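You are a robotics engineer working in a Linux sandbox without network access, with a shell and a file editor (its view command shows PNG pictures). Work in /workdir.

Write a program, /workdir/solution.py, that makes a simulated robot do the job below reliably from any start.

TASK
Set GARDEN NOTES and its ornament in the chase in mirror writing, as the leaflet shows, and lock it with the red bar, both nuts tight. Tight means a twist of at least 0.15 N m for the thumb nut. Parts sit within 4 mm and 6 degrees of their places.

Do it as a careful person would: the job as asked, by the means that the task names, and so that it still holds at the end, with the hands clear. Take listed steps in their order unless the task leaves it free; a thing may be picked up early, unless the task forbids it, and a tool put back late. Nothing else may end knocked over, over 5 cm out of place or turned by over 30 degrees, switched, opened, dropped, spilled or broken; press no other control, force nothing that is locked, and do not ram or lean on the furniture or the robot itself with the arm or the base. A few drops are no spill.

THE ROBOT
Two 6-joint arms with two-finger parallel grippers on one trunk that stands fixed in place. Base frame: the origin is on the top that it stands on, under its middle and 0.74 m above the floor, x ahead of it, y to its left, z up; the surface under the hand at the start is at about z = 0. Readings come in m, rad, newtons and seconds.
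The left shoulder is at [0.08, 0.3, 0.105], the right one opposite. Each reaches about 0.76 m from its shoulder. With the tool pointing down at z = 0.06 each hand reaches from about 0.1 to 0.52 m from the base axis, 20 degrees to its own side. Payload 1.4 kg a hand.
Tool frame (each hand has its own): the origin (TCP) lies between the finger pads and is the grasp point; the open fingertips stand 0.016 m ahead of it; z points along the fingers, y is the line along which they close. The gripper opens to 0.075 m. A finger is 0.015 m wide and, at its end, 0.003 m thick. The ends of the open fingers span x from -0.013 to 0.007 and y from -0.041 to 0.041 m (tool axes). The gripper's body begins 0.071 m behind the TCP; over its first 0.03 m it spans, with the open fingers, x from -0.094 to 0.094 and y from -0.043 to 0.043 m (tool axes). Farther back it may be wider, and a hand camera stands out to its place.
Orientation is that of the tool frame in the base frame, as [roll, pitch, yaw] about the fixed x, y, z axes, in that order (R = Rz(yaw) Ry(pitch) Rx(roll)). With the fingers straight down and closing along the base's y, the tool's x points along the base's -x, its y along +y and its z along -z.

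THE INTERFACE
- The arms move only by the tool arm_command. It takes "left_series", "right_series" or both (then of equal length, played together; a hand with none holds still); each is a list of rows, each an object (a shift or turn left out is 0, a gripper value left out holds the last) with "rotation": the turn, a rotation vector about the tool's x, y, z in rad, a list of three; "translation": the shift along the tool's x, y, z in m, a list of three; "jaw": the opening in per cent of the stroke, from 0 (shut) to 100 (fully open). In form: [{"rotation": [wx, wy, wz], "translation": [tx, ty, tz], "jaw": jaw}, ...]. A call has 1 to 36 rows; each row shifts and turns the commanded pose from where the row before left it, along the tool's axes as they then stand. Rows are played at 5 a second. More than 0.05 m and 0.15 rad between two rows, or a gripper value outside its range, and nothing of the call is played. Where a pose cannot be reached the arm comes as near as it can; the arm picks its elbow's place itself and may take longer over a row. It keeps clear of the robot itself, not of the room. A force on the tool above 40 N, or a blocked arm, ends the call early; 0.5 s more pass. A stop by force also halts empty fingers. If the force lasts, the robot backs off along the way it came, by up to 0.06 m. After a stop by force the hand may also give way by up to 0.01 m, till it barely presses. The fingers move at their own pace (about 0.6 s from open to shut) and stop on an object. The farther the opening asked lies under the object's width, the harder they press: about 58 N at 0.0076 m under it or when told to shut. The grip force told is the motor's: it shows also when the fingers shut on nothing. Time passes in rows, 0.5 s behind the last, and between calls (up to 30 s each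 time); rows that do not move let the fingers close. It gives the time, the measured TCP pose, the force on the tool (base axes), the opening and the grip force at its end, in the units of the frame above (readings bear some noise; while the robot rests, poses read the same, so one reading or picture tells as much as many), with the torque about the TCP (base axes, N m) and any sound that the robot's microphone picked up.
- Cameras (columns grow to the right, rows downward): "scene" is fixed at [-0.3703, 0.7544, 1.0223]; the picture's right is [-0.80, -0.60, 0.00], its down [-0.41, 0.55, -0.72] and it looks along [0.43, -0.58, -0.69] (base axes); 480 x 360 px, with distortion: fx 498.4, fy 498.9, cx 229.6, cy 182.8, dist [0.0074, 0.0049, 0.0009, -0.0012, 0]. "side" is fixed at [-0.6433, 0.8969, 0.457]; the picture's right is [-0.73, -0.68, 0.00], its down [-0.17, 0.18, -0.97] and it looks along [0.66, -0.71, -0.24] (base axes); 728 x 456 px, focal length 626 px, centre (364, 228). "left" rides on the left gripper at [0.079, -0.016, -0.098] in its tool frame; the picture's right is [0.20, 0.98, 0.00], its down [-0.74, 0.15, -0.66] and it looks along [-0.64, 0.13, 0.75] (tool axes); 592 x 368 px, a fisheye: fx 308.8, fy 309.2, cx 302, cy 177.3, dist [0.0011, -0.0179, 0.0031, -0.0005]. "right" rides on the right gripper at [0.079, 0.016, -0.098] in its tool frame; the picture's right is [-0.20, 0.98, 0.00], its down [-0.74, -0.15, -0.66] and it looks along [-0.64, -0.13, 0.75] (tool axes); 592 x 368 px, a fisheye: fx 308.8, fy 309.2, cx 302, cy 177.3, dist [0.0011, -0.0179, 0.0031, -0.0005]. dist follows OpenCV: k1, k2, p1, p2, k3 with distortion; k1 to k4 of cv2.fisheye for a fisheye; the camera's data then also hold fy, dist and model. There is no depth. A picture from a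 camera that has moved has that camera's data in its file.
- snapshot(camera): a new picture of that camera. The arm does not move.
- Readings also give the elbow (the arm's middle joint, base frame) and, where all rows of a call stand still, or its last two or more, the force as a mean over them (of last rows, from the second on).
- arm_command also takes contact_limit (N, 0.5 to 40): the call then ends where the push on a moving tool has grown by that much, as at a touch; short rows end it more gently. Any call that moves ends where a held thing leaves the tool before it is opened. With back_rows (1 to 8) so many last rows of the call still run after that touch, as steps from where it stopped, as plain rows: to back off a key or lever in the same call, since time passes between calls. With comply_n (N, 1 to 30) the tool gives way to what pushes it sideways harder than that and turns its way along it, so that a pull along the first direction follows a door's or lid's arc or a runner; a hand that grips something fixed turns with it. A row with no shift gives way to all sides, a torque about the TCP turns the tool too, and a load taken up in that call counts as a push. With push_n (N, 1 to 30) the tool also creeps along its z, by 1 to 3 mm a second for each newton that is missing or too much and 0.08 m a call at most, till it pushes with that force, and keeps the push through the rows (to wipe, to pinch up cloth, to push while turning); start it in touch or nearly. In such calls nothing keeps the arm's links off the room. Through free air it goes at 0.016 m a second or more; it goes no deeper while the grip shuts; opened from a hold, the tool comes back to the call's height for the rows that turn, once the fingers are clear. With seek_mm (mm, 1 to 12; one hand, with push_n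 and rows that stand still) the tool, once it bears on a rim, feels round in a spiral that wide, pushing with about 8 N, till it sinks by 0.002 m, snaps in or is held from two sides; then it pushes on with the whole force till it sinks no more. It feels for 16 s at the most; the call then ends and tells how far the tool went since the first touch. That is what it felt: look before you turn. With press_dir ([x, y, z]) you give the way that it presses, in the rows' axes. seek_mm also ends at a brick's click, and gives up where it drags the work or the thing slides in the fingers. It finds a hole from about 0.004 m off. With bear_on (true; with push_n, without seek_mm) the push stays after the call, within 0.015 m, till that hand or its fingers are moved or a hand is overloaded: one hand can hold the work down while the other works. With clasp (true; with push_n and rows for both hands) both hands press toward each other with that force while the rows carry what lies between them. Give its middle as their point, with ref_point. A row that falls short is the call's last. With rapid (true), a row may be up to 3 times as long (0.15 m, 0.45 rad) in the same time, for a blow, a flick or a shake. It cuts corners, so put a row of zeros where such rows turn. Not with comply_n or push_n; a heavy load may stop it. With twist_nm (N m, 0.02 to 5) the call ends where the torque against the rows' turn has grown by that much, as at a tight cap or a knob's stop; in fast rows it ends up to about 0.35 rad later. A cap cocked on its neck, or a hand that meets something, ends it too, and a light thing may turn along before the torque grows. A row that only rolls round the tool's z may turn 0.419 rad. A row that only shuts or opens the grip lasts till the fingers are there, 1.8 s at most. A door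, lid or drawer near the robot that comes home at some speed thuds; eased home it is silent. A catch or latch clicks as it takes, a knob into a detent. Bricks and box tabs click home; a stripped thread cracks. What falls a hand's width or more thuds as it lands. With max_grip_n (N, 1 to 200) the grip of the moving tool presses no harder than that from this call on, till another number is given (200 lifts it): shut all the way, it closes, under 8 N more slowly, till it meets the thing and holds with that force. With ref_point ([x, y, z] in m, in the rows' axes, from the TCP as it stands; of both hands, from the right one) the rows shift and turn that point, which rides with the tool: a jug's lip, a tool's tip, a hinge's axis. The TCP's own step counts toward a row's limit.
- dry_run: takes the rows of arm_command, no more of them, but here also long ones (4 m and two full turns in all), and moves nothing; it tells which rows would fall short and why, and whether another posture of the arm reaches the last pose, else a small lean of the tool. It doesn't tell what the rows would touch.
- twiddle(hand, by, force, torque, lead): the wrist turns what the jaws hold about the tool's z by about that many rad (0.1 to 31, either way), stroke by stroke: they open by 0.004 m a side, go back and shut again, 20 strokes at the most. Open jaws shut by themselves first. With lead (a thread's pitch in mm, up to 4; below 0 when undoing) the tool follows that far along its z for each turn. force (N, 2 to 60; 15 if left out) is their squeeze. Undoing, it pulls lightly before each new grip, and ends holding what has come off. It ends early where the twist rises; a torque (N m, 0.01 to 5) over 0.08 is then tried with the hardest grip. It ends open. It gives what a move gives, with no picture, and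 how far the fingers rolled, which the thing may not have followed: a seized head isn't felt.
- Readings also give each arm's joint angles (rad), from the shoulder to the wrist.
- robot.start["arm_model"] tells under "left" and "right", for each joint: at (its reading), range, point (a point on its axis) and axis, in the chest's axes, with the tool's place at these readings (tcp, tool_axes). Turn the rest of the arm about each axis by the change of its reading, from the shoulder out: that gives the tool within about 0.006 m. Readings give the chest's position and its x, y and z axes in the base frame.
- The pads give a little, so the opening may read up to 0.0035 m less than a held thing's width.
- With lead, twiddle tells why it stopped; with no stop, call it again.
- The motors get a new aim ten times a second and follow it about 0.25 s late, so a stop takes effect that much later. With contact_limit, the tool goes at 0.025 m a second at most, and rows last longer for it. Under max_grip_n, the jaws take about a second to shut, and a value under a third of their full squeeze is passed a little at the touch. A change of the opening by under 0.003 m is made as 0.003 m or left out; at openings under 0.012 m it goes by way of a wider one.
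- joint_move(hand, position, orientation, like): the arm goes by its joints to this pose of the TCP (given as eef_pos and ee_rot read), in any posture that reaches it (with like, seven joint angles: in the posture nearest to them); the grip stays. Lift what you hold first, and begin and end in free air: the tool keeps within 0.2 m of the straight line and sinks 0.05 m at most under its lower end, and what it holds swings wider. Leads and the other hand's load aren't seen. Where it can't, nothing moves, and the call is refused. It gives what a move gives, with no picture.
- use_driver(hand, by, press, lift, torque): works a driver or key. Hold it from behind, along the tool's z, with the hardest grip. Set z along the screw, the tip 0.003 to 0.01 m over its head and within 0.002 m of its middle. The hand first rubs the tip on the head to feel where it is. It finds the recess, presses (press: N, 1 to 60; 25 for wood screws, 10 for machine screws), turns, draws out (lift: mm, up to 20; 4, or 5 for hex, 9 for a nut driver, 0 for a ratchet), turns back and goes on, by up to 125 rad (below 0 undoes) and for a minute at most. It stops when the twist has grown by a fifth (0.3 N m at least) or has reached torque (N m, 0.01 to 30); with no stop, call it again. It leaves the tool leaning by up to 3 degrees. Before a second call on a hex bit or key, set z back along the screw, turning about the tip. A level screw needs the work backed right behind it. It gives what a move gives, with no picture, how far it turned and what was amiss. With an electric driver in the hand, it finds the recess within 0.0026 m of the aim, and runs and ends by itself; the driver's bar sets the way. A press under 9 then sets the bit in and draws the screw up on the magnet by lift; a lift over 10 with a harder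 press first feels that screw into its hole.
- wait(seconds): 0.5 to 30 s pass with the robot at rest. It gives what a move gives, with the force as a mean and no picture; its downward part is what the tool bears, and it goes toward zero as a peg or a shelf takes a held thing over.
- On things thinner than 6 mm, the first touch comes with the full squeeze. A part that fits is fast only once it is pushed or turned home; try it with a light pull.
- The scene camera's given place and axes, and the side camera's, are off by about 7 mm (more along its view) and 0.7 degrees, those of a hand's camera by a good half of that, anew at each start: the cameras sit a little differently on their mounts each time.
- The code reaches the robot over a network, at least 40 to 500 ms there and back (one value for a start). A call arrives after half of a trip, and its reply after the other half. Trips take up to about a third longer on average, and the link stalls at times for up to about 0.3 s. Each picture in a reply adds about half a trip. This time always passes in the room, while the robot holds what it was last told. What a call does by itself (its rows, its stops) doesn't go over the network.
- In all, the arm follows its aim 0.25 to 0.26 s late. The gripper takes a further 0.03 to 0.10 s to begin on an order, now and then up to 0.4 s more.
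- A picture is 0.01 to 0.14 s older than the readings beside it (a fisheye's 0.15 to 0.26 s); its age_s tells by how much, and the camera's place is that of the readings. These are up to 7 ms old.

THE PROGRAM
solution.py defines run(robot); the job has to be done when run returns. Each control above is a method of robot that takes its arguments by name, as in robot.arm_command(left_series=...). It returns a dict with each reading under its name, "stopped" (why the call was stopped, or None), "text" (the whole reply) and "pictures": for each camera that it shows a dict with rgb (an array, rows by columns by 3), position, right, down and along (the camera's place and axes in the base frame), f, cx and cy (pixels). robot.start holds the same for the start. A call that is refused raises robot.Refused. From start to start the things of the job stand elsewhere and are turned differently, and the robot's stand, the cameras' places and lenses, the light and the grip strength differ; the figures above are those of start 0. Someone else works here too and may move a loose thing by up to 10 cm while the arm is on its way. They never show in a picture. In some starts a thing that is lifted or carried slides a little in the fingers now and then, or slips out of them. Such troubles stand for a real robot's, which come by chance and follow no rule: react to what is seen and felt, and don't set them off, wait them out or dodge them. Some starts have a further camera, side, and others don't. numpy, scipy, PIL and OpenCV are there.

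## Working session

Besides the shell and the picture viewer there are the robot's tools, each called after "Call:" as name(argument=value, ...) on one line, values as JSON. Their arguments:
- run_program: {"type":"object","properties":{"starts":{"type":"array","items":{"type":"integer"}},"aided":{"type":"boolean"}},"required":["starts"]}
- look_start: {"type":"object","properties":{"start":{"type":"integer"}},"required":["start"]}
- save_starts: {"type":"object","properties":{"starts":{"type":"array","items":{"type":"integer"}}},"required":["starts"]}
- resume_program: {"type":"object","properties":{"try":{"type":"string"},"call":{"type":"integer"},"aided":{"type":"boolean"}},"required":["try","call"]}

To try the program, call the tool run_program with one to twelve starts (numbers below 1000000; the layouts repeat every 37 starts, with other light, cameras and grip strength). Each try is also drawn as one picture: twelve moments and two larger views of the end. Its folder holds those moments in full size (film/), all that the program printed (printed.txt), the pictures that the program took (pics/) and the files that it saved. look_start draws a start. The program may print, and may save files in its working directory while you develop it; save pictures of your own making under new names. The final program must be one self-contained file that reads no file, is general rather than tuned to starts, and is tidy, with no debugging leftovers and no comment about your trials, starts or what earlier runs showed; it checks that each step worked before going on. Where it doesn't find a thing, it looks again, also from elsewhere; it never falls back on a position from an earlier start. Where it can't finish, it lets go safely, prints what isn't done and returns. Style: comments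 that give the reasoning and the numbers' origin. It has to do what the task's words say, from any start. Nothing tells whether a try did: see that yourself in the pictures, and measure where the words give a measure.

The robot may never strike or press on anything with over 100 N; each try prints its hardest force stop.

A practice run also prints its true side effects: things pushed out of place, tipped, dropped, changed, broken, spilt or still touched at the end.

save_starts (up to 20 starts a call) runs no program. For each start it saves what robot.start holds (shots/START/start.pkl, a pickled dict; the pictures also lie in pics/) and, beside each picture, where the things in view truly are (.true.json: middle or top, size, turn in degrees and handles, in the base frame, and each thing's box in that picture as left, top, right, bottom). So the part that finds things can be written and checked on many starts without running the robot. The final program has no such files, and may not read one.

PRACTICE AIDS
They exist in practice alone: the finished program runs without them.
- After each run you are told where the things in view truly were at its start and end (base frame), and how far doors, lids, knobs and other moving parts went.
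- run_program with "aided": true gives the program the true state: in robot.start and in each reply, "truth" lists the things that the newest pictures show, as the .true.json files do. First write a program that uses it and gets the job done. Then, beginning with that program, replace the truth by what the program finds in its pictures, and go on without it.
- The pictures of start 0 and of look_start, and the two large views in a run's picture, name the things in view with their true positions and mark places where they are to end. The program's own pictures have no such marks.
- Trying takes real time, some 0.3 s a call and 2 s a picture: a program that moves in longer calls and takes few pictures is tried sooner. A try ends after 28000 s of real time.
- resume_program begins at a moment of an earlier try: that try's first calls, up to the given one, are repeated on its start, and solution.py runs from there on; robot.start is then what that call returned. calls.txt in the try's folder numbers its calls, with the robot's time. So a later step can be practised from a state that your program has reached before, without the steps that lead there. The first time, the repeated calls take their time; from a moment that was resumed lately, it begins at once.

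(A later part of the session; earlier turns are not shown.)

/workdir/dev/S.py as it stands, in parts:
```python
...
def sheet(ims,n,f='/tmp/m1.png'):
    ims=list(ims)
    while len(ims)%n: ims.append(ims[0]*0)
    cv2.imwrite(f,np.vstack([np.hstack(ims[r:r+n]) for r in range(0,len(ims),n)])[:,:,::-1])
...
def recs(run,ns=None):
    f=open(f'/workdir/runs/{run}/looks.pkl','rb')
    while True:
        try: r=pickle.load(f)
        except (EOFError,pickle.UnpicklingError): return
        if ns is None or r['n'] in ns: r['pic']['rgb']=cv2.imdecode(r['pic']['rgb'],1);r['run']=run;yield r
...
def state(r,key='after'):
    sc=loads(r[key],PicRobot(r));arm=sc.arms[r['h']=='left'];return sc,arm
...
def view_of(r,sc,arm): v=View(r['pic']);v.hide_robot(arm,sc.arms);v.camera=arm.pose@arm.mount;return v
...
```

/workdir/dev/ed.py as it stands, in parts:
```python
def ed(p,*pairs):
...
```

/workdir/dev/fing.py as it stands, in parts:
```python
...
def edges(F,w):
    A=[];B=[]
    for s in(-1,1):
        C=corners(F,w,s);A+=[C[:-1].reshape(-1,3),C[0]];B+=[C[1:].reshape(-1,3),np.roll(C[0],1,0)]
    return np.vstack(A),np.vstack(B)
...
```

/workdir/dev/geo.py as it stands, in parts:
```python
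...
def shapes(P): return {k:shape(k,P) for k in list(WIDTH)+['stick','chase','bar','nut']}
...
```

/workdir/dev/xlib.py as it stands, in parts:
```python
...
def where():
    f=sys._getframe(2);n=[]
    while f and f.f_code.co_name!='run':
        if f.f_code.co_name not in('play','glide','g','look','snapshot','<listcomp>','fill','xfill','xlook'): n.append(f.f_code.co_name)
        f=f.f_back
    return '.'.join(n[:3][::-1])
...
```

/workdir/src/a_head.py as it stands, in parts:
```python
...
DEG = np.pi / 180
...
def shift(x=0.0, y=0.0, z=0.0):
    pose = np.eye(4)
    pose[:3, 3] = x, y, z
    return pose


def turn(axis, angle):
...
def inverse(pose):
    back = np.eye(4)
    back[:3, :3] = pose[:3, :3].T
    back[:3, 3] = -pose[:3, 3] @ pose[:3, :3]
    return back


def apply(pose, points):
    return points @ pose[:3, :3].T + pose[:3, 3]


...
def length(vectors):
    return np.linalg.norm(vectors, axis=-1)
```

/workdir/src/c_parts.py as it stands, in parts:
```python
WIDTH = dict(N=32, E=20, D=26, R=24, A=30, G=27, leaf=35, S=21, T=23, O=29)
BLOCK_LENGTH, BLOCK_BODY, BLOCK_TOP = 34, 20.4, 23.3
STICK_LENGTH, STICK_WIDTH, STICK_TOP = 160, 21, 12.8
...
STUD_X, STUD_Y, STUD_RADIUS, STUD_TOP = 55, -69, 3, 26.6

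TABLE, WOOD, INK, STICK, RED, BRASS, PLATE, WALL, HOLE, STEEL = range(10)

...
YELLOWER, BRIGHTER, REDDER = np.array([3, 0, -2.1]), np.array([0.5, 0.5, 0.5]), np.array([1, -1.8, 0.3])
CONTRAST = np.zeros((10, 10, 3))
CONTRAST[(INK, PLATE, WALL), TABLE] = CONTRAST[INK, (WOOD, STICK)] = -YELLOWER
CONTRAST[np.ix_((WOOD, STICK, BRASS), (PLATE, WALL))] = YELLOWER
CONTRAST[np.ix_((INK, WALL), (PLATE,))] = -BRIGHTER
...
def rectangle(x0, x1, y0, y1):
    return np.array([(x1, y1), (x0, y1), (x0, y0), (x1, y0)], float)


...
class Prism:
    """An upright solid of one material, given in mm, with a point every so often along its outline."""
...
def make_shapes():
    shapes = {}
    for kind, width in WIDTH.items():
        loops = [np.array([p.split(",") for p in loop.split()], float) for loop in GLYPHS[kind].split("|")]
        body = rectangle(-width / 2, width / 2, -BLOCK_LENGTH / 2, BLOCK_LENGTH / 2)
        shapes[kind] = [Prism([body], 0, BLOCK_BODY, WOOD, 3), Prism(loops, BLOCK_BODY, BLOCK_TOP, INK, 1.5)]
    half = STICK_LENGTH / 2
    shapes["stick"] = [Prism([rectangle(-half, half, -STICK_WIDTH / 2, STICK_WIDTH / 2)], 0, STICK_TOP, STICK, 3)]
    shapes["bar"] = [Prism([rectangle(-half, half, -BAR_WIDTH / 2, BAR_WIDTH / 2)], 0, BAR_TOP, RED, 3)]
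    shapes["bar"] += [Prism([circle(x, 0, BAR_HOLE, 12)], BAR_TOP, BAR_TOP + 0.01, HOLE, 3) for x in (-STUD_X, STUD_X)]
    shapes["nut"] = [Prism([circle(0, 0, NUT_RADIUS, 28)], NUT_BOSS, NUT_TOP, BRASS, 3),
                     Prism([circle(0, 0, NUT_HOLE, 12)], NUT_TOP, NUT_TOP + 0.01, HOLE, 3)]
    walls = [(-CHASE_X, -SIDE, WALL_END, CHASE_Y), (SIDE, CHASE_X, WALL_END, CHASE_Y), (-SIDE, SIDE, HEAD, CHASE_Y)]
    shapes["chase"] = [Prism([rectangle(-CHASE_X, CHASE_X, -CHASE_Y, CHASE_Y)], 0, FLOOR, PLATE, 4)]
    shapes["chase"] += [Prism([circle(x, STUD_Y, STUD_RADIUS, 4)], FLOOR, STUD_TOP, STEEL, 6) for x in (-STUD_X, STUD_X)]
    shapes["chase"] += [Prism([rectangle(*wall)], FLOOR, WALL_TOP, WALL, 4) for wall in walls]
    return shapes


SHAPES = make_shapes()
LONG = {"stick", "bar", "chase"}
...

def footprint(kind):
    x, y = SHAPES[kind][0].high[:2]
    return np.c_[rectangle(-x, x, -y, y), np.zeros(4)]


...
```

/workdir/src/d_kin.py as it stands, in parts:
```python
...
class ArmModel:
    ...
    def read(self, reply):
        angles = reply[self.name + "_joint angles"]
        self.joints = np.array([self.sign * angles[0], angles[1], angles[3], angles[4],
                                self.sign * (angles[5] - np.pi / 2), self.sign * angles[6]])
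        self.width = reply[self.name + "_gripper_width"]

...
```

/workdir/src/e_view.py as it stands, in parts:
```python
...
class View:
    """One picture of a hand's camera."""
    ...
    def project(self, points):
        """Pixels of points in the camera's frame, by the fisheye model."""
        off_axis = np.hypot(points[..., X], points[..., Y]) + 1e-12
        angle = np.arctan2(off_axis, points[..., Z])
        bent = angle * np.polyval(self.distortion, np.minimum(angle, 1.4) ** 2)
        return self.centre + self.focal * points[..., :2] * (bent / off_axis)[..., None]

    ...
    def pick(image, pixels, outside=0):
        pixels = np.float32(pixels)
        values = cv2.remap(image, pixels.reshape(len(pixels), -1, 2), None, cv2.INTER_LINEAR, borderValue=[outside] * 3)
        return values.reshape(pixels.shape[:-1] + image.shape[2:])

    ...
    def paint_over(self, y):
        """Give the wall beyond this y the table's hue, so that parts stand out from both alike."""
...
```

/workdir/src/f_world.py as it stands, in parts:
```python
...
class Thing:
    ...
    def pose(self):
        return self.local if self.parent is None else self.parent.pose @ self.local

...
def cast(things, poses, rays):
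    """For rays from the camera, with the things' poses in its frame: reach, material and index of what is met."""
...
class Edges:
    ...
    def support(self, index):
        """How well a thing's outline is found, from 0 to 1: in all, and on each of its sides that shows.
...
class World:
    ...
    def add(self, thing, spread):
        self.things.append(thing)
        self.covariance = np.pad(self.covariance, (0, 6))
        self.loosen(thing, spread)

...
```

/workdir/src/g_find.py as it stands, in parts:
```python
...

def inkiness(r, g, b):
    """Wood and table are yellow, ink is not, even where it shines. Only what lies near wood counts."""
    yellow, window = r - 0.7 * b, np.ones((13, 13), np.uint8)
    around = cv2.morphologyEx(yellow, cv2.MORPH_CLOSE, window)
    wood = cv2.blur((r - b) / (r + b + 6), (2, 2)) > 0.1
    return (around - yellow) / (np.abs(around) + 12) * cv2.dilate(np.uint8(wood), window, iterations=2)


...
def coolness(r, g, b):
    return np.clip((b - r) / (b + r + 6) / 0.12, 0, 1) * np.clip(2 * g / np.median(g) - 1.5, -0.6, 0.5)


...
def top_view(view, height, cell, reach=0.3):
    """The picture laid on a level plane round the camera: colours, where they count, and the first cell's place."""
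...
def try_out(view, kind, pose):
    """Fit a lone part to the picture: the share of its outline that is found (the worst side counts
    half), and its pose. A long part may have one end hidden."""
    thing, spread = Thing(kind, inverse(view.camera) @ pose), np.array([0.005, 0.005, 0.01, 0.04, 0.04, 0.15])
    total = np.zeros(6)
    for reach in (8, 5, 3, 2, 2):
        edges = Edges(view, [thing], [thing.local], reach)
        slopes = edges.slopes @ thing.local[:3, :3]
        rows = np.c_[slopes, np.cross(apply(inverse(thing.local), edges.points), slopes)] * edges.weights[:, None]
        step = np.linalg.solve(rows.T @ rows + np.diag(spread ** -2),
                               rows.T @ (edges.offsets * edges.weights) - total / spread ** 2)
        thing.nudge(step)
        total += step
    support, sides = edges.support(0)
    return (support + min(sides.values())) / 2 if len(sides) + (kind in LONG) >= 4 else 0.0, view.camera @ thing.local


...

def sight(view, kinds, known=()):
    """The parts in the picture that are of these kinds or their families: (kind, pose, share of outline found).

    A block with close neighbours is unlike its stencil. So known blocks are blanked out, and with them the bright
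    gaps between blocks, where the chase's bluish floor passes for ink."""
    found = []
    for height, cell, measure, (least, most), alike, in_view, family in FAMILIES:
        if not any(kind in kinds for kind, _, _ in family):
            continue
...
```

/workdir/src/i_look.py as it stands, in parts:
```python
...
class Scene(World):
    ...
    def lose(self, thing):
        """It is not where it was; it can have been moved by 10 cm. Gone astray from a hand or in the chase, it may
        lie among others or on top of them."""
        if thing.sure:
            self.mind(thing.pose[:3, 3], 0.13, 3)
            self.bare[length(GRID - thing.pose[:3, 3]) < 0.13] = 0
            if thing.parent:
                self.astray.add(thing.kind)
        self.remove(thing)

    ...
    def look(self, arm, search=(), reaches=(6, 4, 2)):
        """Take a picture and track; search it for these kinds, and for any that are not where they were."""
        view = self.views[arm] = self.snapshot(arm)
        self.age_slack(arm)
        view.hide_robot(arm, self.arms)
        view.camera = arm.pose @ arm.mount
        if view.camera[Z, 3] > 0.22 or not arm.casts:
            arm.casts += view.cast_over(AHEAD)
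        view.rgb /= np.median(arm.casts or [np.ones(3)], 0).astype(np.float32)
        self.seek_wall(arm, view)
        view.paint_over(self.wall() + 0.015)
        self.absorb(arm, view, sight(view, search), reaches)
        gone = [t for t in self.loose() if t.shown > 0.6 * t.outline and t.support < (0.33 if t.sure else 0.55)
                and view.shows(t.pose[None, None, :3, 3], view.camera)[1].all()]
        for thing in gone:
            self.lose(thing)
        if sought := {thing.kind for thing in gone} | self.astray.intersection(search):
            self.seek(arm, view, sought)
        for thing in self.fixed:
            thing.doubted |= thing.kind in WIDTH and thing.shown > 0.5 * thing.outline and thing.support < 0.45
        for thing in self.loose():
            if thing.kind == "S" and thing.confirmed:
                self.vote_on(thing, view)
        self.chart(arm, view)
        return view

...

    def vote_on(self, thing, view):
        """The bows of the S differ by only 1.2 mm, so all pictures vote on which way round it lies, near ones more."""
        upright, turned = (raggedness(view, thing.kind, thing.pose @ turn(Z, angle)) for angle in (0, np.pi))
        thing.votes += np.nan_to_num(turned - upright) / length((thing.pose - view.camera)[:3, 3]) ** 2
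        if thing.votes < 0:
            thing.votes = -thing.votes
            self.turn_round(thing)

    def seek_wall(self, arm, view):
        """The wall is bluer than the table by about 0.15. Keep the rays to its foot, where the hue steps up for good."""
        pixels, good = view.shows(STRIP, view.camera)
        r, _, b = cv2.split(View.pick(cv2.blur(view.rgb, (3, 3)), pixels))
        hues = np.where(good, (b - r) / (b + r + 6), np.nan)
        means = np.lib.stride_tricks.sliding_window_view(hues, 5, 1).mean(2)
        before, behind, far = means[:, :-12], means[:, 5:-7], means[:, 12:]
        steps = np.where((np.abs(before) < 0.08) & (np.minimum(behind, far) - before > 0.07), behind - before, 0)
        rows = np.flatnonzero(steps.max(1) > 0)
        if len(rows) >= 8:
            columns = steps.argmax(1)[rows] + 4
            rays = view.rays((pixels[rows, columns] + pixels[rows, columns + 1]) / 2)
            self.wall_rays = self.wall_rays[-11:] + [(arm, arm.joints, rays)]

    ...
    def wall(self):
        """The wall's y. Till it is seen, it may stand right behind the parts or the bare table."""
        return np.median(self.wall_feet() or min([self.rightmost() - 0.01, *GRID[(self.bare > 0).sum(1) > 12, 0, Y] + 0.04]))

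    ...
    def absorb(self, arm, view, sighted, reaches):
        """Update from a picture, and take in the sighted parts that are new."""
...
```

View /tmp/m1.png

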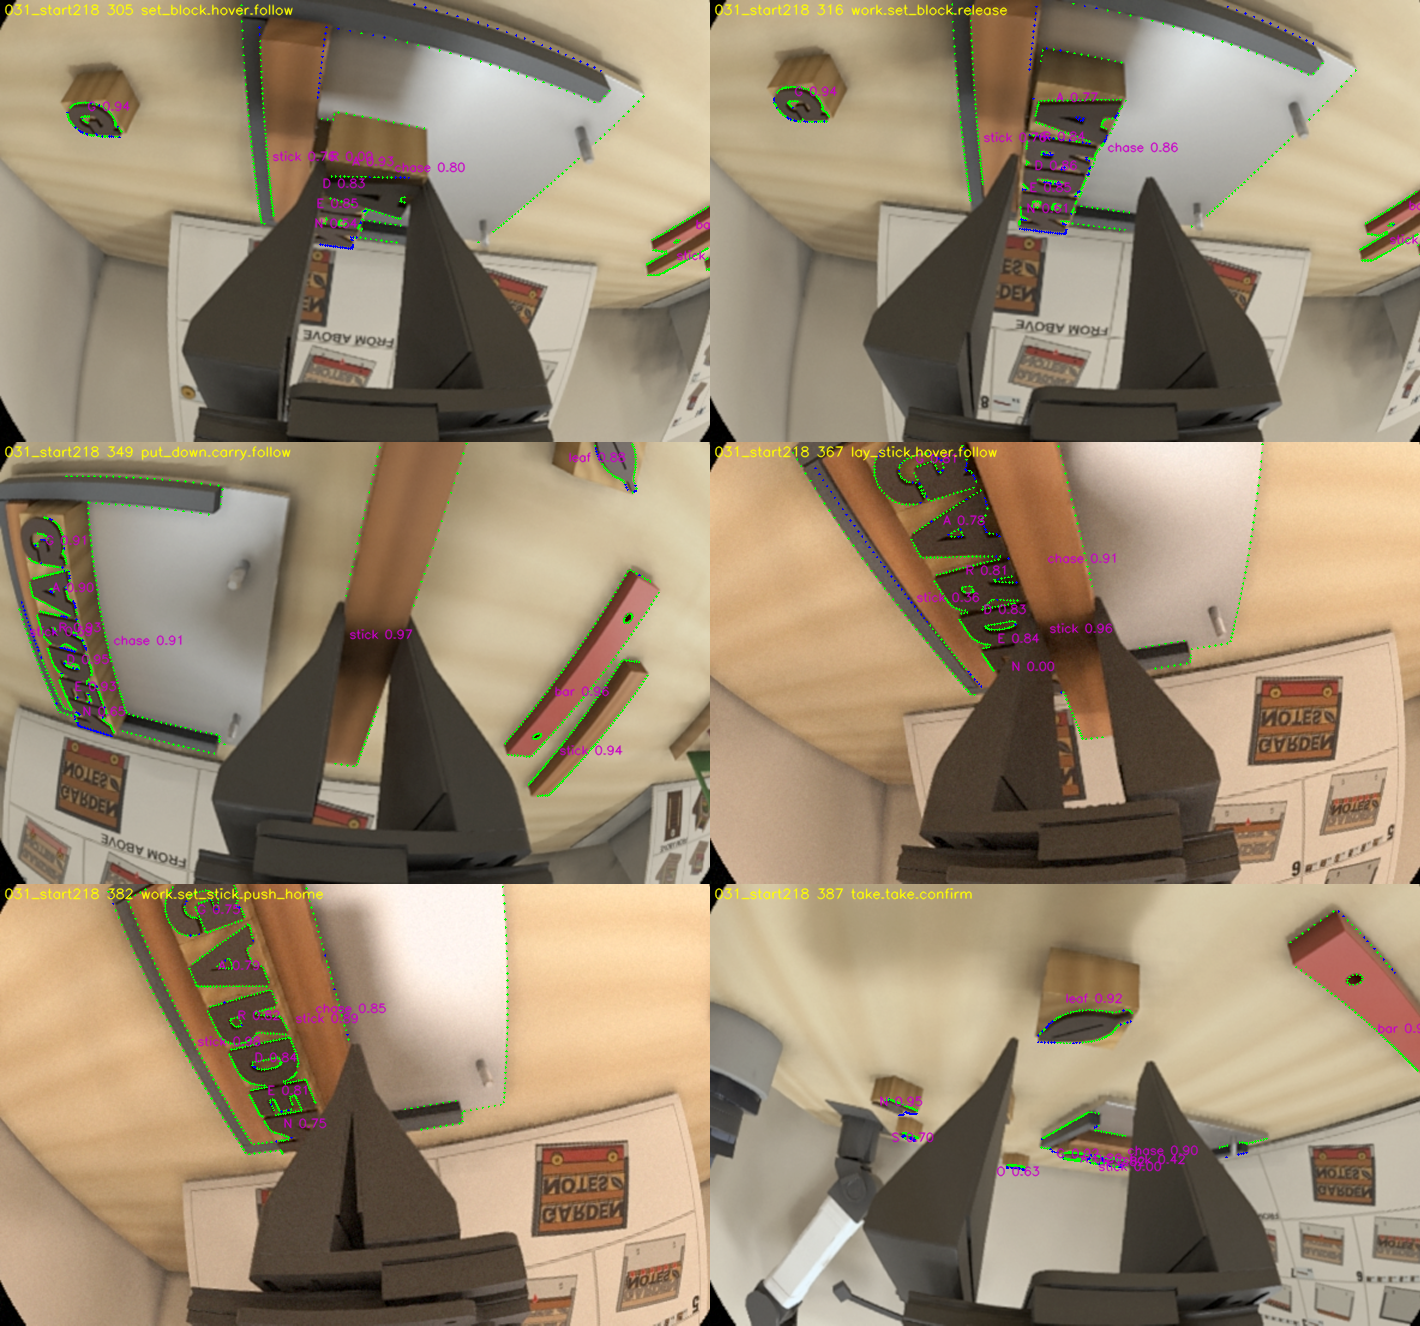

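```bash
cd /workdir; for f in runs/031*/log.txt; do echo $f; grep -E 'seat_bar|DONE 15|TAKE bar' $f | cut -c1-130 | sed 's/lag \[[^]]*\]//'; done; cat src/e_view.py | sed -n 1,110p
```

```text
runs/031_start206/log.txt
TAKE bar left 0 -8  cost 3.0 [121.2 108.9] 
433 1031 l set_bar.seat_bar.travel  T[-3.  -2.1 57.7]  F [ 1 -1  1] M0.02 w0.0 
434 1034 l set_bar.seat_bar.descend  T[-2.2 -0.7 27.2]  F [-2  2  0] M-0.03 w0.0 STOP stopped in row 
435 1035 l seat_bar.descend.reset_aim joint_move T[-1.9 -0.9 27.4]  F [0 0 1] M0.00 w0.0 
436 1036 l set_bar.seat_bar.rise  T[-1.1 -0.5 61.2]  F [ 0 -1 -1] M0.03 w0.0 
DONE 15 bar [ 0.4  0.4 -0.   0.   0.   0.4] 69/0.95
runs/031_start212/log.txt
runs/031_start218/log.txt
TAKE bar left 2 -16  cost 3.4 [385.  208.7] 
TAKE bar right 2 -16  cost 4.0 [381.6  62.6] 
693 1611 r set_bar.seat_bar.travel  T[ 6.9  0.3 54.2]  F [ 1  0 -1] M0.00 w0.0 
694 1613 r set_bar.seat_bar.descend  T[ 6.5 -0.9 36.8]  F [-3 -3 -1] M0.01 w0.0 STOP stopped in row 7
695 1614 r seat_bar.descend.reset_aim joint_move T[ 6.7 -0.8 37. ]  F [0 0 2] M0.01 w0.0 
696 1616 r set_bar.seat_bar.descend  T[ 5.5 -0.2 36.1]  F [-2 -2  0] M-0.01 w0.0 STOP stopped in row 
697 1617 r seat_bar.descend.reset_aim joint_move T[ 5.6 -0.1 36.1]  F [3 2 3] M0.01 w0.0 
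698 1618 r work.set_bar.seat_bar  T[ 4.2  2.2 35.1]  F [-2  0  2] M-0.02 w0.0 
699 1621 r set_bar.seat_bar.shake  T[ 3.3  2.5 35.6]  F [-2 -2  0] M0.01 w0.0 
700 1622 r set_bar.seat_bar.descend  T[ 3.   1.8 35.7]  F [-3 -2 -1] M-0.01 w0.0 STOP stopped in row 
701 1624 r seat_bar.descend.reset_aim joint_move T[ 2.   0.1 37.6]  F [-3 -2 -1] M-0.01 w0.0 
702 1625 r set_bar.seat_bar.descend  T[ 1.9 -0.8 36.1]  F [-1 -2  0] M0.00 w0.0 STOP stopped in row 4
703 1626 r seat_bar.descend.reset_aim joint_move T[ 2.4 -0.8 36.4]  F [1 0 1] M-0.01 w0.0 
704 1628 r work.set_bar.seat_bar  T[ 3.1 -7.2 34.8]  F [-2 -2 -1] M0.02 w0.0 
705 1631 r set_bar.seat_bar.shake  T[ 4.  -5.6 34.5]  F [0 0 0] M0.01 w0.0 
706 1633 r set_bar.seat_bar.descend  T[ 3.8 -5.8 28.7]  F [-3 -3  0] M0.01 w0.0 STOP stopped in row 3
707 1634 r seat_bar.descend.reset_aim joint_move T[ 3.5 -6.1 28.7]  F [-2 -3 -1] M0.01 w0.0 
708 1635 r set_bar.seat_bar.descend  T[ 4.8 -5.9 27.7]  F [-1  1  3] M-0.03 w0.0 
709 1637 r set_bar.seat_bar.rise  T[ 2.9 -8.3 61.6]  F [-2 -2 -1] M0.01 w0.0 
DONE 15 bar [ 0.7  0.3 -0.  -0.  -0.1 -0.1] 70/0.99
runs/031_start219/log.txt
TAKE bar right 0 8  cost 2.5 [ 195.9 -165.3] 
423 980 r set_bar.seat_bar.travel  T[-0.3 -0.  57.1]  F [3 1 1] M0.05 w0.0 
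424 982 r set_bar.seat_bar.descend  T[ 0.4  0.8 25.6]  F [2 0 5] M0.03 w0.0 
425 984 r set_bar.seat_bar.rise  T[ 0.4  1.7 59.2]  F [ 1  0 -1] M-0.02 w0.0 
DONE 15 bar [ 0.1  0.6 -0.  -0.   0.1  0.1] 70/0.96
runs/031_start221/log.txt
TAKE bar right 2 8  cost 2.5 [226.1 -51.4] 
516 1201 r set_bar.seat_bar.travel  T[-0.6 -0.4 59.6]  F [0 0 1] M-0.01 w0.0 
517 1204 r set_bar.seat_bar.descend  T[-1.  -1.5 26.1]  F [0 3 7] M0.01 w0.0 
518 1205 r set_bar.seat_bar.rise  T[-2.3 -1.  59.7]  F [-1  0 -2] M0.02 w0.0 
DONE 15 bar [ 0.3 -0.  -0.   0.  -0.1  0.1] 69/0.93
runs/031_start222/log.txt
TAKE bar right 2 8  cost 2.5 [ 283.3 -147.8] 
493 1030 r set_bar.seat_bar.travel  T[-0.8 -1.1 59.3]  F [0 0 1] M-0.01 w0.0 
494 1032 r set_bar.seat_bar.descend  T[-0.3 -1.1 26. ]  F [-1  1  3] M-0.01 w0.0 
495 1033 r set_bar.seat_bar.rise  T[-1.5 -0.6 58.9]  F [ 1  2 -2] M-0.02 w0.0 
DONE 15 bar [-0.6  0.2 -0.   0.  -0.   0.2] 69/0.88
# ---------------------------------------------------------------- pictures

# Blur lets the brighter side of an edge grow, by about this many pixels into the dark faces of the type.
INK_BLUR = 0.35
# The table's colour under plain light. Pictures are divided by it, and then by each camera's own cast.
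PALE_WOOD = np.array([1.21, 1, 0.72])


class View:
    """One picture of a hand's camera."""

    def __init__(self, picture):
        self.focal, self.centre = np.array([picture["f"], picture["fy"]]), np.array([picture["cx"], picture["cy"]])
        self.distortion = np.r_[np.array(picture["dist"])[::-1], 1]
        self.rgb = (picture["rgb"] / PALE_WOOD).astype(np.float32)
        self.hidden = np.zeros(self.rgb.shape[:2], np.uint8)
        self.camera = np.eye(4)
        self.blurred = {}

    def project(self, points):
        """Pixels of points in the camera's frame, by the fisheye model."""
        off_axis = np.hypot(points[..., X], points[..., Y]) + 1e-12
        angle = np.arctan2(off_axis, points[..., Z])
        bent = angle * np.polyval(self.distortion, np.minimum(angle, 1.4) ** 2)
        return self.centre + self.focal * points[..., :2] * (bent / off_axis)[..., None]

    def rays(self, pixels):
        flat = (pixels - self.centre) / self.focal
        angle = bent = length(flat) + 1e-12
        for _ in range(4):
            angle = bent / np.polyval(self.distortion, angle ** 2)
        return np.concatenate([flat * (np.sin(angle) / bent)[..., None], np.cos(angle)[..., None]], -1)

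    def slopes(self, points, normals):
        """Pixels that the points move along the normals for each metre along the camera's axes."""
        here = self.project(points)
        return np.stack([((self.project(points + 1e-6 * e) - here) * normals).sum(1) for e in np.eye(3)], 1) * 1e6

    def edge_pixels(self, points, tangents):
        """Pixels and outward normals of outline points in the camera's frame."""
        pixels = self.project(points)
        along = self.project(points + 1e-5 * tangents) - pixels
        return pixels, along[:, ::-1] * [-1, 1] / (length(along)[:, None] + 1e-12)

    @staticmethod
    def pick(image, pixels, outside=0):
        pixels = np.float32(pixels)
        values = cv2.remap(image, pixels.reshape(len(pixels), -1, 2), None, cv2.INTER_LINEAR, borderValue=[outside] * 3)
        return values.reshape(pixels.shape[:-1] + image.shape[2:])

    def finger_mask(self, mount, width, scale=1):
        mask = np.zeros(np.array(self.hidden.shape) * scale, np.uint8)
        for sections in finger_corners(width):
            for near, far in zip(sections, sections[1:]):
                rings = np.linspace(near, far, 3)
                rings = np.concatenate([rings, (rings + np.roll(rings, 1, 1)) / 2], 1)
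                pixels = (self.project(apply(inverse(mount), rings)) + 0.5) * scale - 0.5
                for half in (pixels[:2], pixels[1:]):
                    cv2.fillConvexPoly(mask, cv2.convexHull(np.int32(half.reshape(-1, 2) * 8)), 1, shift=3)
        return mask

    def hide_robot(self, arm, arms=()):
        """Mark the fingers, the gripper's body (the lowest rows), the arms and the lens's dark corners."""
        hidden = self.finger_mask(arm.mount, arm.width)
        rows, columns = np.indices(hidden.shape)
        hidden[(rows > 300) | (np.hypot(columns - self.centre[0], rows - self.centre[1]) > 295)] = 1
        for other in arms:
            balls = other.balls(other.joints)[:12 if other is arm else None]
            for point, radius in zip(apply(inverse(arm.pose @ arm.mount), balls[:, :3]), balls[:, 3]):
                if point[Z] > 0:
                    size = self.focal[0] * np.arcsin(min(radius / length(point), 1))
                    cv2.circle(hidden, tuple(int(v) for v in self.project(point)), int(size), 1, -1)
        self.hidden = cv2.dilate(hidden, np.ones((7, 7), np.uint8))

    def shows(self, points, camera):
        """The pixels of a grid of points, and which of them show well from this camera pose.

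        Beyond 55 degrees from the vertical parts hide too much of themselves, and beyond 0.42 m they are too small."""
        pixels, rays = self.project(apply(inverse(camera), points)), points - camera[:3, 3]
        near = length(rays) < np.minimum(0.42, -rays[..., Z] / np.cos(55 * DEG))
        return pixels, near & (self.pick(self.hidden, pixels, 1) == 0)

    def cast_over(self, points):
        """The commonest hue of these points on the table, if enough of them show."""
        pixels, good = self.shows(points, self.camera)
        colours = self.pick(cv2.blur(self.rgb, (3, 3)), pixels)[good] + 1
        hues, hue = colours / colours[:, 1:2], np.ones(3)
        for window in (0.14, 0.07, 0.04):
            near = np.abs(hues - hue).max(1) < window
            if near.sum() < 150:
                return []
            hue = np.median(hues[near], 0)
        return [hue]

    def paint_over(self, y):
        """Give the wall beyond this y the table's hue, so that parts stand out from both alike."""
        eye, rows, columns = self.camera[:3, 3], *np.indices(self.hidden.shape)[:, 2::4, 2::4]
        rays = self.rays(np.stack([columns, rows], -1)) @ self.camera[:3, :3].T
        beyond = np.uint8(rays[..., Y] * eye[Z] < np.minimum(0, rays[..., Z]) * (eye[Y] - y))
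        r, g, b = cv2.split(self.rgb)
        grey = (cv2.resize(beyond, self.hidden.shape[::-1]) > 0) & (b > r)
        self.rgb[grey] = g[grey, None]

    def find_edges(self, pixels, normals, contrasts, reach):
        """Along each normal, within reach pixels: the offset of the best drop in contrast, and its steepness."""
        blur = max(0.6, reach / 8)
        if blur not in self.blurred:
            self.blurred[blur] = cv2.GaussianBlur(self.rgb, (0, 0), blur)
        step = max(0.5, reach / 12)
        offsets = np.arange(-reach - 2 * step, reach + 2.01 * step, step)
```

```bash
cd /workdir; cat dev/S.py dev/reg.py; sed -n 110,153p src/e_view.py
```

```text
import glob,os
os.environ.setdefault('OMP_NUM_THREADS','1');os.environ.setdefault('OPENBLAS_NUM_THREADS','1')
for f in sorted(glob.glob('/workdir/src/*.py'))+['/workdir/dev/reg.py']: exec(compile(open(f).read(),f,'exec'))
def sheet(ims,n,f='/tmp/m1.png'):
    ims=list(ims)
    while len(ims)%n: ims.append(ims[0]*0)
    cv2.imwrite(f,np.vstack([np.hstack(ims[r:r+n]) for r in range(0,len(ims),n)])[:,:,::-1])
def overlay(rgb,view,things,poses,k=2,gam=1):
    im=cv2.resize((255*(rgb/255.)**gam).astype(np.uint8),None,fx=k,fy=k,interpolation=cv2.INTER_CUBIC)
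    e=Edges(view,things,poses,2)
    if len(e.pixels):
        for u,a,b in zip(e.pixels,e.offsets,e.steepness): cv2.circle(im,tuple(np.round((u*k+(k-1)/2)*4).astype(int)),3,(0,255,0) if abs(a)<1 and b>.04 else (0,0,255),-1,shift=2)
    return im
def recs(run,ns=None):
    f=open(f'/workdir/runs/{run}/looks.pkl','rb')
    while True:
        try: r=pickle.load(f)
        except (EOFError,pickle.UnpicklingError): return
        if ns is None or r['n'] in ns: r['pic']['rgb']=cv2.imdecode(r['pic']['rgb'],1);r['run']=run;yield r
class PicRobot:
    def __init__(s,r): s.r=r
    def snapshot(s,camera): return dict(pictures={camera:s.r['pic']})
def state(r,key='after'):
    sc=loads(r[key],PicRobot(r));arm=sc.arms[r['h']=='left'];return sc,arm
def replay(r):
    sc,arm=state(r,'before');sc.look(arm,*r['args'][0],**r['args'][1]);return sc,arm
def view_of(r,sc,arm): v=View(r['pic']);v.hide_robot(arm,sc.arms);v.camera=arm.pose@arm.mount;return v
def draw(r,k=1.5,gam=.8,label=True,st=None,dots=True):
    sc,a=st or state(r);v=view_of(r,sc,a);ps=sc.poses_in(a)
    im=overlay(r['pic']['rgb'],v,sc.things,ps,k,gam) if sc.things and dots else cv2.resize((255*(r['pic']['rgb']/255.)**gam).astype(np.uint8),None,fx=k,fy=k,interpolation=cv2.INTER_CUBIC)
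    for t,p in zip(sc.things,ps):
        if label and t.shown: cv2.putText(im,'%s %.2f'%(t.kind,t.support),tuple(int(z) for z in v.project(p[:3,3])*k+[-20,22]),0,.4,(200,0,200),1,cv2.LINE_AA)
    cv2.putText(im,'%s %d %s'%(r['run'],r['n'],r['tag']),(4,14),0,.45,(255,255,0),1,cv2.LINE_AA)
    return im

# ======== dev only ========
import pickle,time,sys,types,io,zlib,traceback
np.set_printoptions(precision=1,suppress=True,linewidth=220)
U6=np.r_[[1e3]*3,[57.3]*3]
_m=types.ModuleType('sol');sys.modules['sol']=_m
for _k,_c in list(globals().items()):
    if isinstance(_c,type) and _c.__module__==Thing.__module__ and _k!='Thing': _c.__module__='sol';setattr(_m,_k,_c)
Thing.__module__='sol';_m.Thing=Thing
class Pk(pickle.Pickler):
    def persistent_id(s,o):
        if type(o).__name__=='Log': return 'robot'
        if isinstance(o,dict) and ('pictures' in o or 'truth' in o): return ('d',{k:v for k,v in o.items() if k not in('pictures','truth')})
        if isinstance(o,View) and not s.views: return 'view'
def dumps(o,views=False): f=io.BytesIO();p=Pk(f);p.views=views;p.dump(o);return zlib.compress(f.getvalue(),1)
def loads(b,robot=None):
    u=pickle.Unpickler(io.BytesIO(zlib.decompress(b)));u.persistent_load=lambda i:robot if i=='robot' else None if i=='view' else i[1];return u.load()
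KIND={'type chase':'chase','spacing stick':'stick','leaf block':'leaf','red clamp bar':'bar'}
def kind_of(t): return KIND.get(t['name']) or ('nut' if 'nut' in t['name'] else t['name'][7].upper())
def tpose(t): return shift(*t['centre'][:2],0)@turn(Z,t['yaw']*DEG)
        offsets = np.arange(-reach - 2 * step, reach + 2.01 * step, step)
        colours = self.pick(self.blurred[blur], pixels[:, None] + normals[:, None] * offsets[:, None])
        profile = (colours * contrasts[:, None]).sum(-1) / (colours.mean((1, 2))[:, None] + 10)
        drop = (profile[:, :-2] - profile[:, 2:]) / (2 * step) * max(1, blur)
        before, peak, after, offsets = drop[:, :-2], drop[:, 1:-1], drop[:, 2:], offsets[2:-2]
        steep = np.where((peak >= before) & (peak >= after), peak, 0)
        best = np.arange(len(pixels)), (steep * np.exp(-0.5 * (offsets / reach) ** 2)).argmax(1)
        fine = 0.5 * (before - after)[best] / np.minimum((before - 2 * peak + after)[best], -1e-9)
        return offsets[best[1]] + step * np.clip(fine, -0.5, 0.5), steep[best]


def edge_weights(offsets, steepness, reach):
    """Faint edges count less (a clear one drops by 0.12 a pixel), and so do those far from the model."""
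    return np.clip(steepness / 0.12, 0, 1) / np.hypot(1, offsets / max(reach / 3, 0.7)) / max(1, reach / 2)


def fit_mount(arm, views):
    """Correct the camera's place on the hand from the outline of the open fingers."""
    corners = finger_corners(STROKE)[:, :-1]
    starts = np.vstack([corners[:, :-1].reshape(-1, 3), corners[:, 0].reshape(-1, 3)])
    ends = np.vstack([corners[:, 1:].reshape(-1, 3), np.roll(corners[:, 0], 1, 1).reshape(-1, 3)])
    counts = np.ceil(length(ends - starts) / 0.0015).astype(int)
    points = np.vstack([a + np.outer(np.arange(n) + 0.5, b - a) / n for a, b, n in zip(starts, ends, counts) if n])
    tangents = np.repeat(ends - starts, counts, 0)
    spread, total, agree = np.r_[[0.0035] * 3, [0.005] * 3], np.zeros(6), 0
    for reach in (24, 24, 16, 12, 8, 5, 3, 2, 2):
        seen = apply(inverse(arm.mount), points)
        pixels, normals = views[0].edge_pixels(seen, tangents @ arm.mount[:3, :3])
        mask = views[0].finger_mask(arm.mount, STROKE, 4)
        covered = {d: View.pick(mask, (pixels + d * normals + 0.5) * 4 - 0.5) > 0 for d in (-3, -1, 1, 3)}
        k = (covered[1] != covered[-1]) & ~(covered[3] & covered[-3]) & (pixels[:, 1] < 300)
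        seen, pixels, normals = seen[k], pixels[k], normals[k] * np.where(covered[1][k], -1, 1)[:, None]
        slopes = views[0].slopes(seen, normals)
        rows = np.tile(-np.c_[slopes, np.cross(seen, slopes)], (len(views), 1))
        darker = np.tile([-1.2, -0.3, 0.5], (len(seen), 1))
        offsets, steepness = np.hstack([view.find_edges(pixels, normals, darker, reach) for view in views])
        weights = edge_weights(offsets, steepness, reach)
        rows *= weights[:, None]
        step = np.linalg.solve(rows.T @ rows + np.diag(spread ** -2), rows.T @ (offsets * weights) - total / spread ** 2)
        arm.mount, total = arm.mount @ pose_of(step), total + step
        agree = np.mean((np.abs(offsets) < 0.7) & (steepness > 0.05))
    return agree
```

```bash
cd /workdir; cat > dev/wood.py <<'E'
exec(open('/workdir/dev/S.py').read())
def bal(r):
    sc,a=state(r);v=view_of(r,sc,a);v.rgb/=np.median(a.casts or [np.ones(3)],0).astype(np.float32);v.paint_over(sc.wall()+.015);return sc,a,v
if __name__=='__main__':
  ims=[]
  for run,ns in (('031_start212',[294,296,298]),('031_start218',[78]),('031_start219',None),('031_start221',None),('031_start222',None),('031_start206',None)):
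    rs=[r for r in recs(run,ns) if 'glance' in r['tag']];rs=rs if ns else rs[6:7]
    for r in rs:
        sc,a,v=bal(r);R,G,B=cv2.split(cv2.GaussianBlur(v.rgb,(0,0),.7))
        m1=(R-B)/(R+B+6);m2=(R-G)/(R+G+6)
        c=lambda m,s:cv2.applyColorMap(np.uint8(np.clip(m/s*255,0,255)),cv2.COLORMAP_JET)[...,::-1]
        ims+=[cv2.resize(x[:300],None,fx=.8,fy=.8) for x in(r['pic']['rgb'],c(m1,.25),c(m2,.125))]
  sheet(ims,3)
E
python3 dev/wood.py
```

```text
(no output)
```

View /tmp/m1.png

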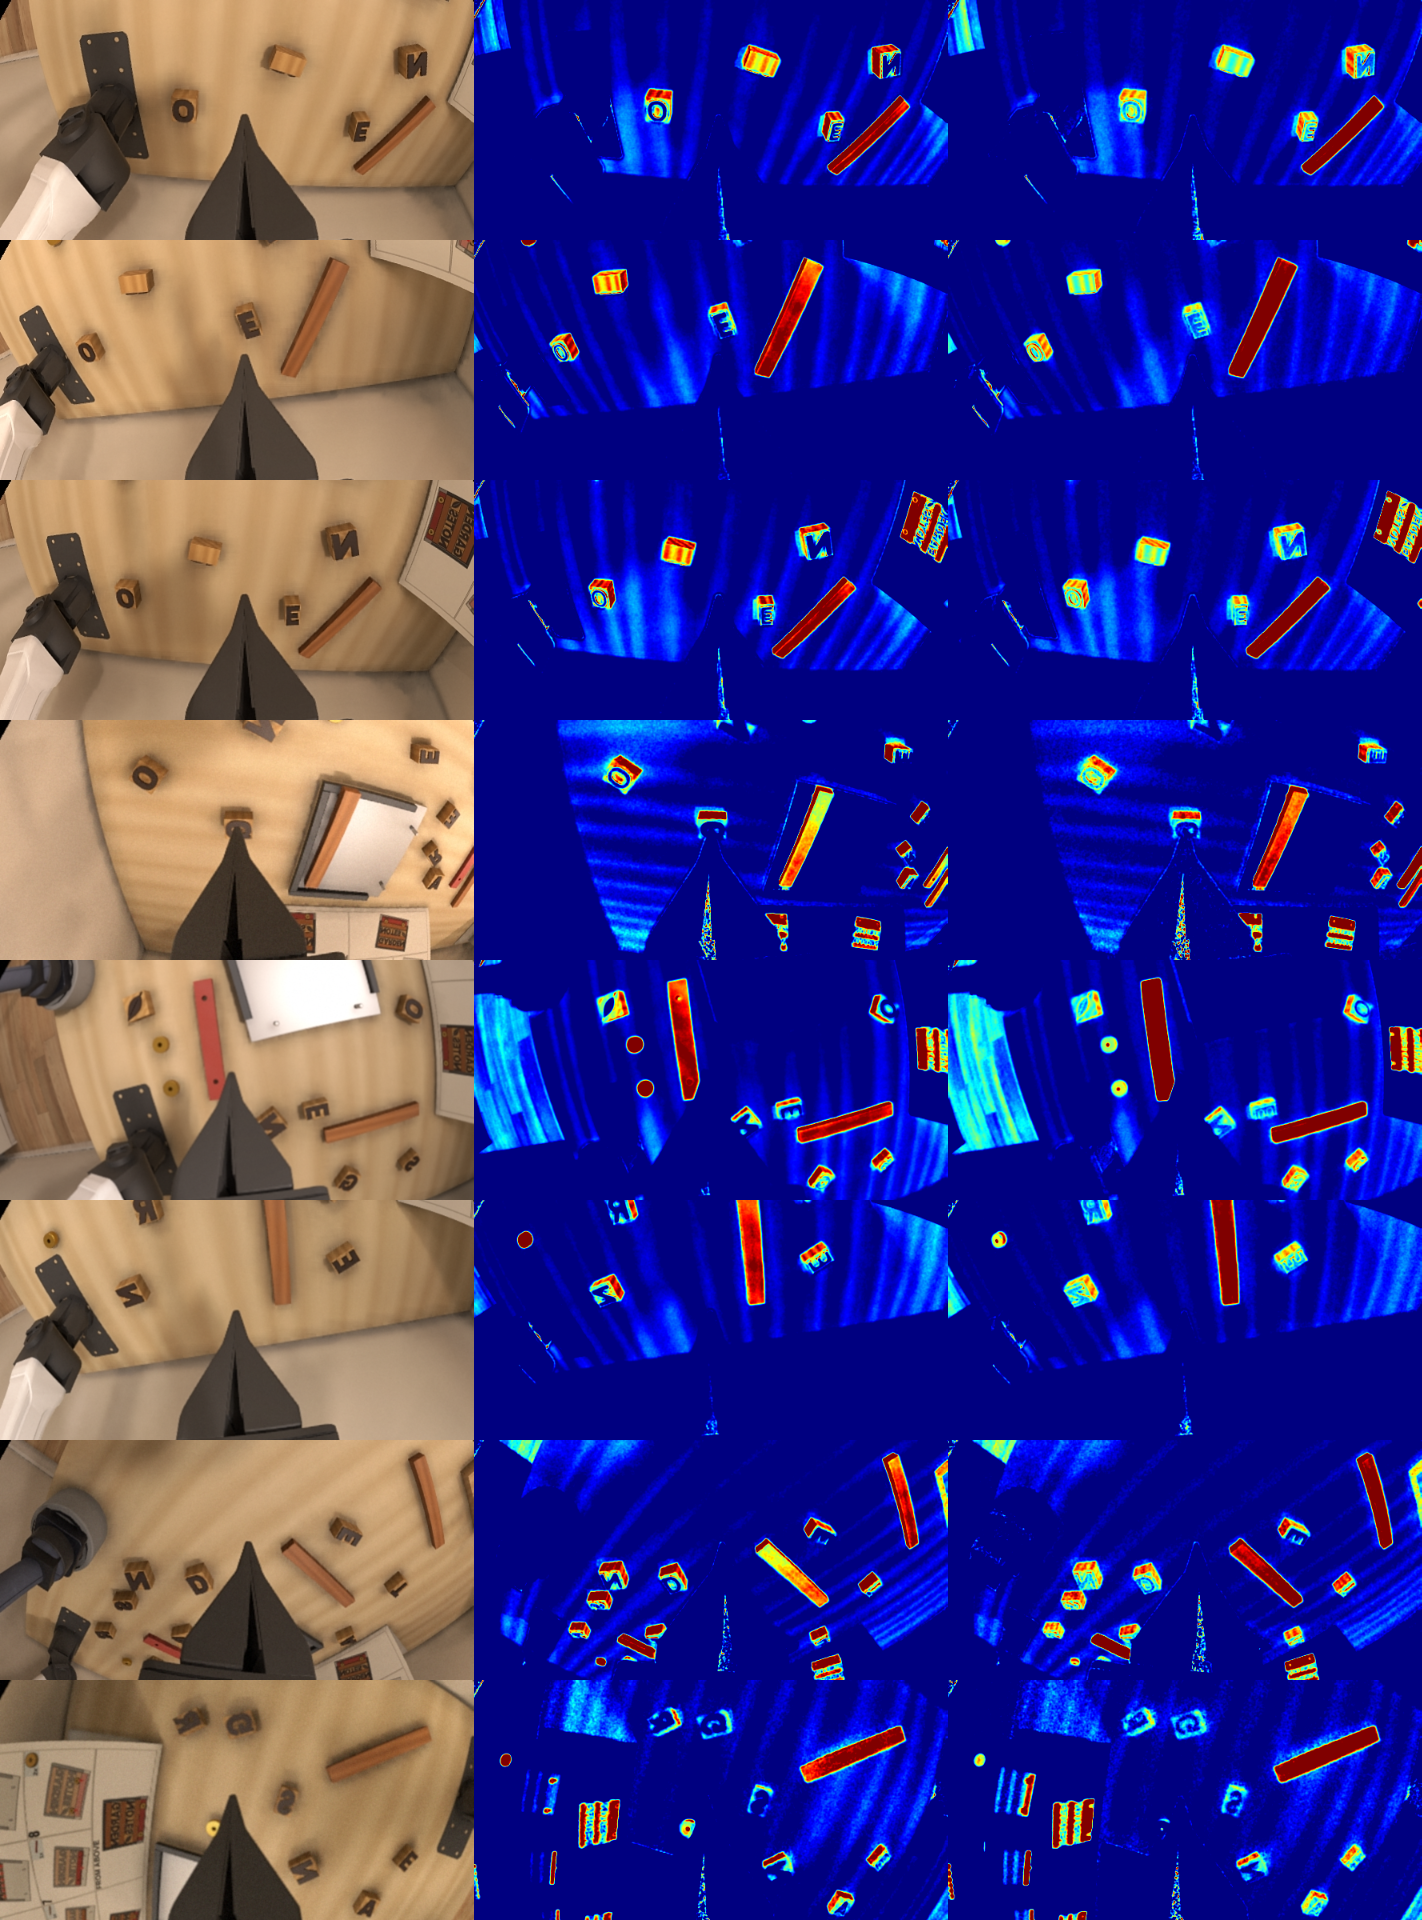

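```bash
cd /workdir; cat dev/ed.py; cat > /tmp/e1.py <<'E'
exec(open('/workdir/dev/ed.py').read())
ed('c_parts',
"TABLE, WOOD, INK, STICK, RED, BRASS, PLATE, WALL, HOLE, STEEL = range(10)",
'''# A tumbled block is a box of bare wood, with its face to -y or down: the upright kind, and the box's sizes.
TUMBLED = {f"{kind} on its {side}": (kind, size) for kind, width in WIDTH.items() for side, size in (
    ("side", (BLOCK_LENGTH, BLOCK_BODY, width)), ("end", (width, BLOCK_BODY, BLOCK_LENGTH)),
    ("face", (BLOCK_LENGTH, width, BLOCK_TOP)))}

# What is of the material SCREEN only hides other things.
TABLE, WOOD, INK, STICK, RED, BRASS, PLATE, WALL, HOLE, BARE, SCREEN = range(11)''',
"CONTRAST = np.zeros((10, 10, 3))","CONTRAST = np.zeros((11, 11, 3))",
"CONTRAST[np.ix_((WOOD, STICK, BRASS), (PLATE, WALL))] = YELLOWER","CONTRAST[np.ix_((WOOD, BARE, STICK, BRASS), (PLATE, WALL))] = YELLOWER\nCONTRAST[BARE, TABLE] = 2, 0, -2",
"FLOOR, STUD_TOP, STEEL, 6)","FLOOR, STUD_TOP, SCREEN, 6)",
"    half = STICK_LENGTH / 2\n",
'''    for kind, (_, (long, deep, high)) in TUMBLED.items():
        shapes[kind] = [Prism([rectangle(-long / 2, long / 2, -deep / 2, deep / 2)], 0, high, BARE, 2),
                        Prism([rectangle(-long / 2, long / 2, -deep / 2 - 3, -deep / 2)], 0, high - 1, SCREEN, 40)]
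    half = STICK_LENGTH / 2
''',
"def footprint(kind):",
'''def upright(kind):
    return TUMBLED[kind][0] if kind in TUMBLED else kind


def footprint(kind):''')
ed('g_find',
'''def inkiness(r, g, b):''','''def woodiness(r, g, b):
    """A block's wood measures 0.15 to 0.25, the table and the ink less than 0.1."""
    return (r - b) / (r + b + 6)


def inkiness(r, g, b):''',
"cv2.blur((r - b) / (r + b + 6), (2, 2)) > 0.1","cv2.blur(woodiness(r, g, b), (2, 2)) > 0.1",
"np.clip((b - r) / (b + r + 6) / 0.12, 0, 1)","np.clip(-woodiness(r, g, b) / 0.12, 0, 1)",
"half), and its pose. A long part may have one end hidden.","half), and its pose. A long part or a tumbled block may have one side hidden.",
"len(sides) + (kind in LONG) >= 4 else 0.0, view.camera @ thing.local",
"len(sides) >= needed else 0.0, view.camera @ thing.local",
"    support, sides = edges.support(0)\n","    support, sides = edges.support(0)\n    needed = 3 if kind in LONG or kind in TUMBLED else 4\n",
"def sight(view, kinds, known=()):",
'''def bareness(view, kind, pose):
    """How far the side of a tumbled block that should be its face looks like bare wood. Ink covers 40 per cent or more."""
    size, local = SHAPES[kind][0].high, inverse(view.camera) @ pose
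    points = apply(local, np.array([(x, -1, z) for x in np.linspace(-0.8, 0.8, 9) for z in np.linspace(0.15, 0.85, 7)]) * size)
    facing, pixels = local[:3, Y] @ points.mean(0) / length(points.mean(0)), view.project(points)[None]
    if facing < 0.25 or View.pick(view.hidden, pixels, 1).any():
        return 0.0
    return facing * (np.mean(woodiness(*cv2.split(View.pick(view.rgb, pixels))) > 0.12) - 0.8)


def sight_tumbled(view, kinds, known):
    """Like sight, for tumbled blocks. They show as patches of wood, of 3 to 20 square cm, where no part is known."""
    colours, good, origin = top_view(view, 0.012, 0.002)
    rays = apply(inverse(view.camera), origin + np.c_[np.argwhere(good)[:, ::-1], np.zeros(good.sum())] * 0.002)
    poses = [inverse(view.camera) @ thing.pose for thing in known]
    good[good] = cast(known, poses, rays / length(rays)[:, None])[2] < 0
    wood = cv2.morphologyEx(np.uint8(good & (woodiness(*cv2.split(colours)) > 0.11)), cv2.MORPH_OPEN, np.ones((4, 4)))
    found, (_, _, measures, middles) = [], cv2.connectedComponentsWithStats(wood)
    for middle in middles[(75 < measures[:, cv2.CC_STAT_AREA]) & (measures[:, cv2.CC_STAT_AREA] < 500)]:
        tried = [(kind, *try_out(view, kind, shift(*(origin[:2] + middle * 0.002)) @ turn(Z, angle * DEG))[::-1])
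                 for kind in kinds for angle in range(0, 360, 30)]
        found.append(max(tried, key=lambda entry: entry[2]))
    return found


def sight(view, kinds, known=()):''')
ed('i_look',
'''            if thing.kind == "S" and thing.confirmed:''','''            if thing.kind in ("S", *TUMBLED) and thing.confirmed:''',
("    def vote_on(self","        if thing.votes < 0:"),
'''    def seek_tumbled(self, arm, view, kinds):
        """Search a picture for blocks of these kinds that have gone astray and not landed upright."""
        if boxes := [box for box in TUMBLED if upright(box) in self.astray.intersection(kinds)]:
            self.absorb(arm, view, sight_tumbled(view, boxes, [thing for thing in self.things if thing.confirmed]), (6, 4, 2))

    def vote_on(self, thing, view):
        """The bows of the S differ by only 1.2 mm, and a tumbled block shows its face to one side only.
        So all pictures vote on which way round these lie, near ones more."""
        doubt = raggedness if thing.kind == "S" else bareness
        as_is, turned = (doubt(view, thing.kind, thing.pose @ turn(Z, angle)) for angle in (0, np.pi))
        thing.votes += np.nan_to_num(turned - as_is) / length((thing.pose - view.camera)[:3, 3]) ** 2
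''',
'''        r, _, b = cv2.split(View.pick(cv2.blur(view.rgb, (3, 3)), pixels))
        hues = np.where(good, (b - r) / (b + r + 6), np.nan)''','''        hues = np.where(good, -woodiness(*cv2.split(View.pick(cv2.blur(view.rgb, (3, 3)), pixels))), np.nan)''',
"self.astray.add(thing.kind)","self.astray.add(upright(thing.kind))")
E
python3 /tmp/e1.py; grep -n "def vote_on" -A12 src/i_look.py
```

```text
def ed(p,*pairs):
    p='/workdir/src/'+p+'.py' if '/' not in p else p;s=open(p).read()
    for a,b in zip(pairs[::2],pairs[1::2]):
        if isinstance(a,tuple):
            i=s.index(a[0]);j=s.index(a[1],i+1);s=s[:i]+b+s[j:]
        else:
            assert s.count(a)==1,(s.count(a),a);s=s.replace(a,b)
    open(p,'w').write(s)
95:    def vote_on(self, thing, view):
96-        """The bows of the S differ by only 1.2 mm, and a tumbled block shows its face to one side only.
97-        So all pictures vote on which way round these lie, near ones more."""
98-        doubt = raggedness if thing.kind == "S" else bareness
99-        as_is, turned = (doubt(view, thing.kind, thing.pose @ turn(Z, angle)) for angle in (0, np.pi))
100-        thing.votes += np.nan_to_num(turned - as_is) / length((thing.pose - view.camera)[:3, 3]) ** 2
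101-        if thing.votes < 0:
102-            thing.votes = -thing.votes
103-            self.turn_round(thing)
104-
105-    def seek_wall(self, arm, view):
106-        """The wall is bluer than the table by about 0.15. Keep the rays to its foot, where the hue steps up for good."""
107-        pixels, good = view.shows(STRIP, view.camera)
```

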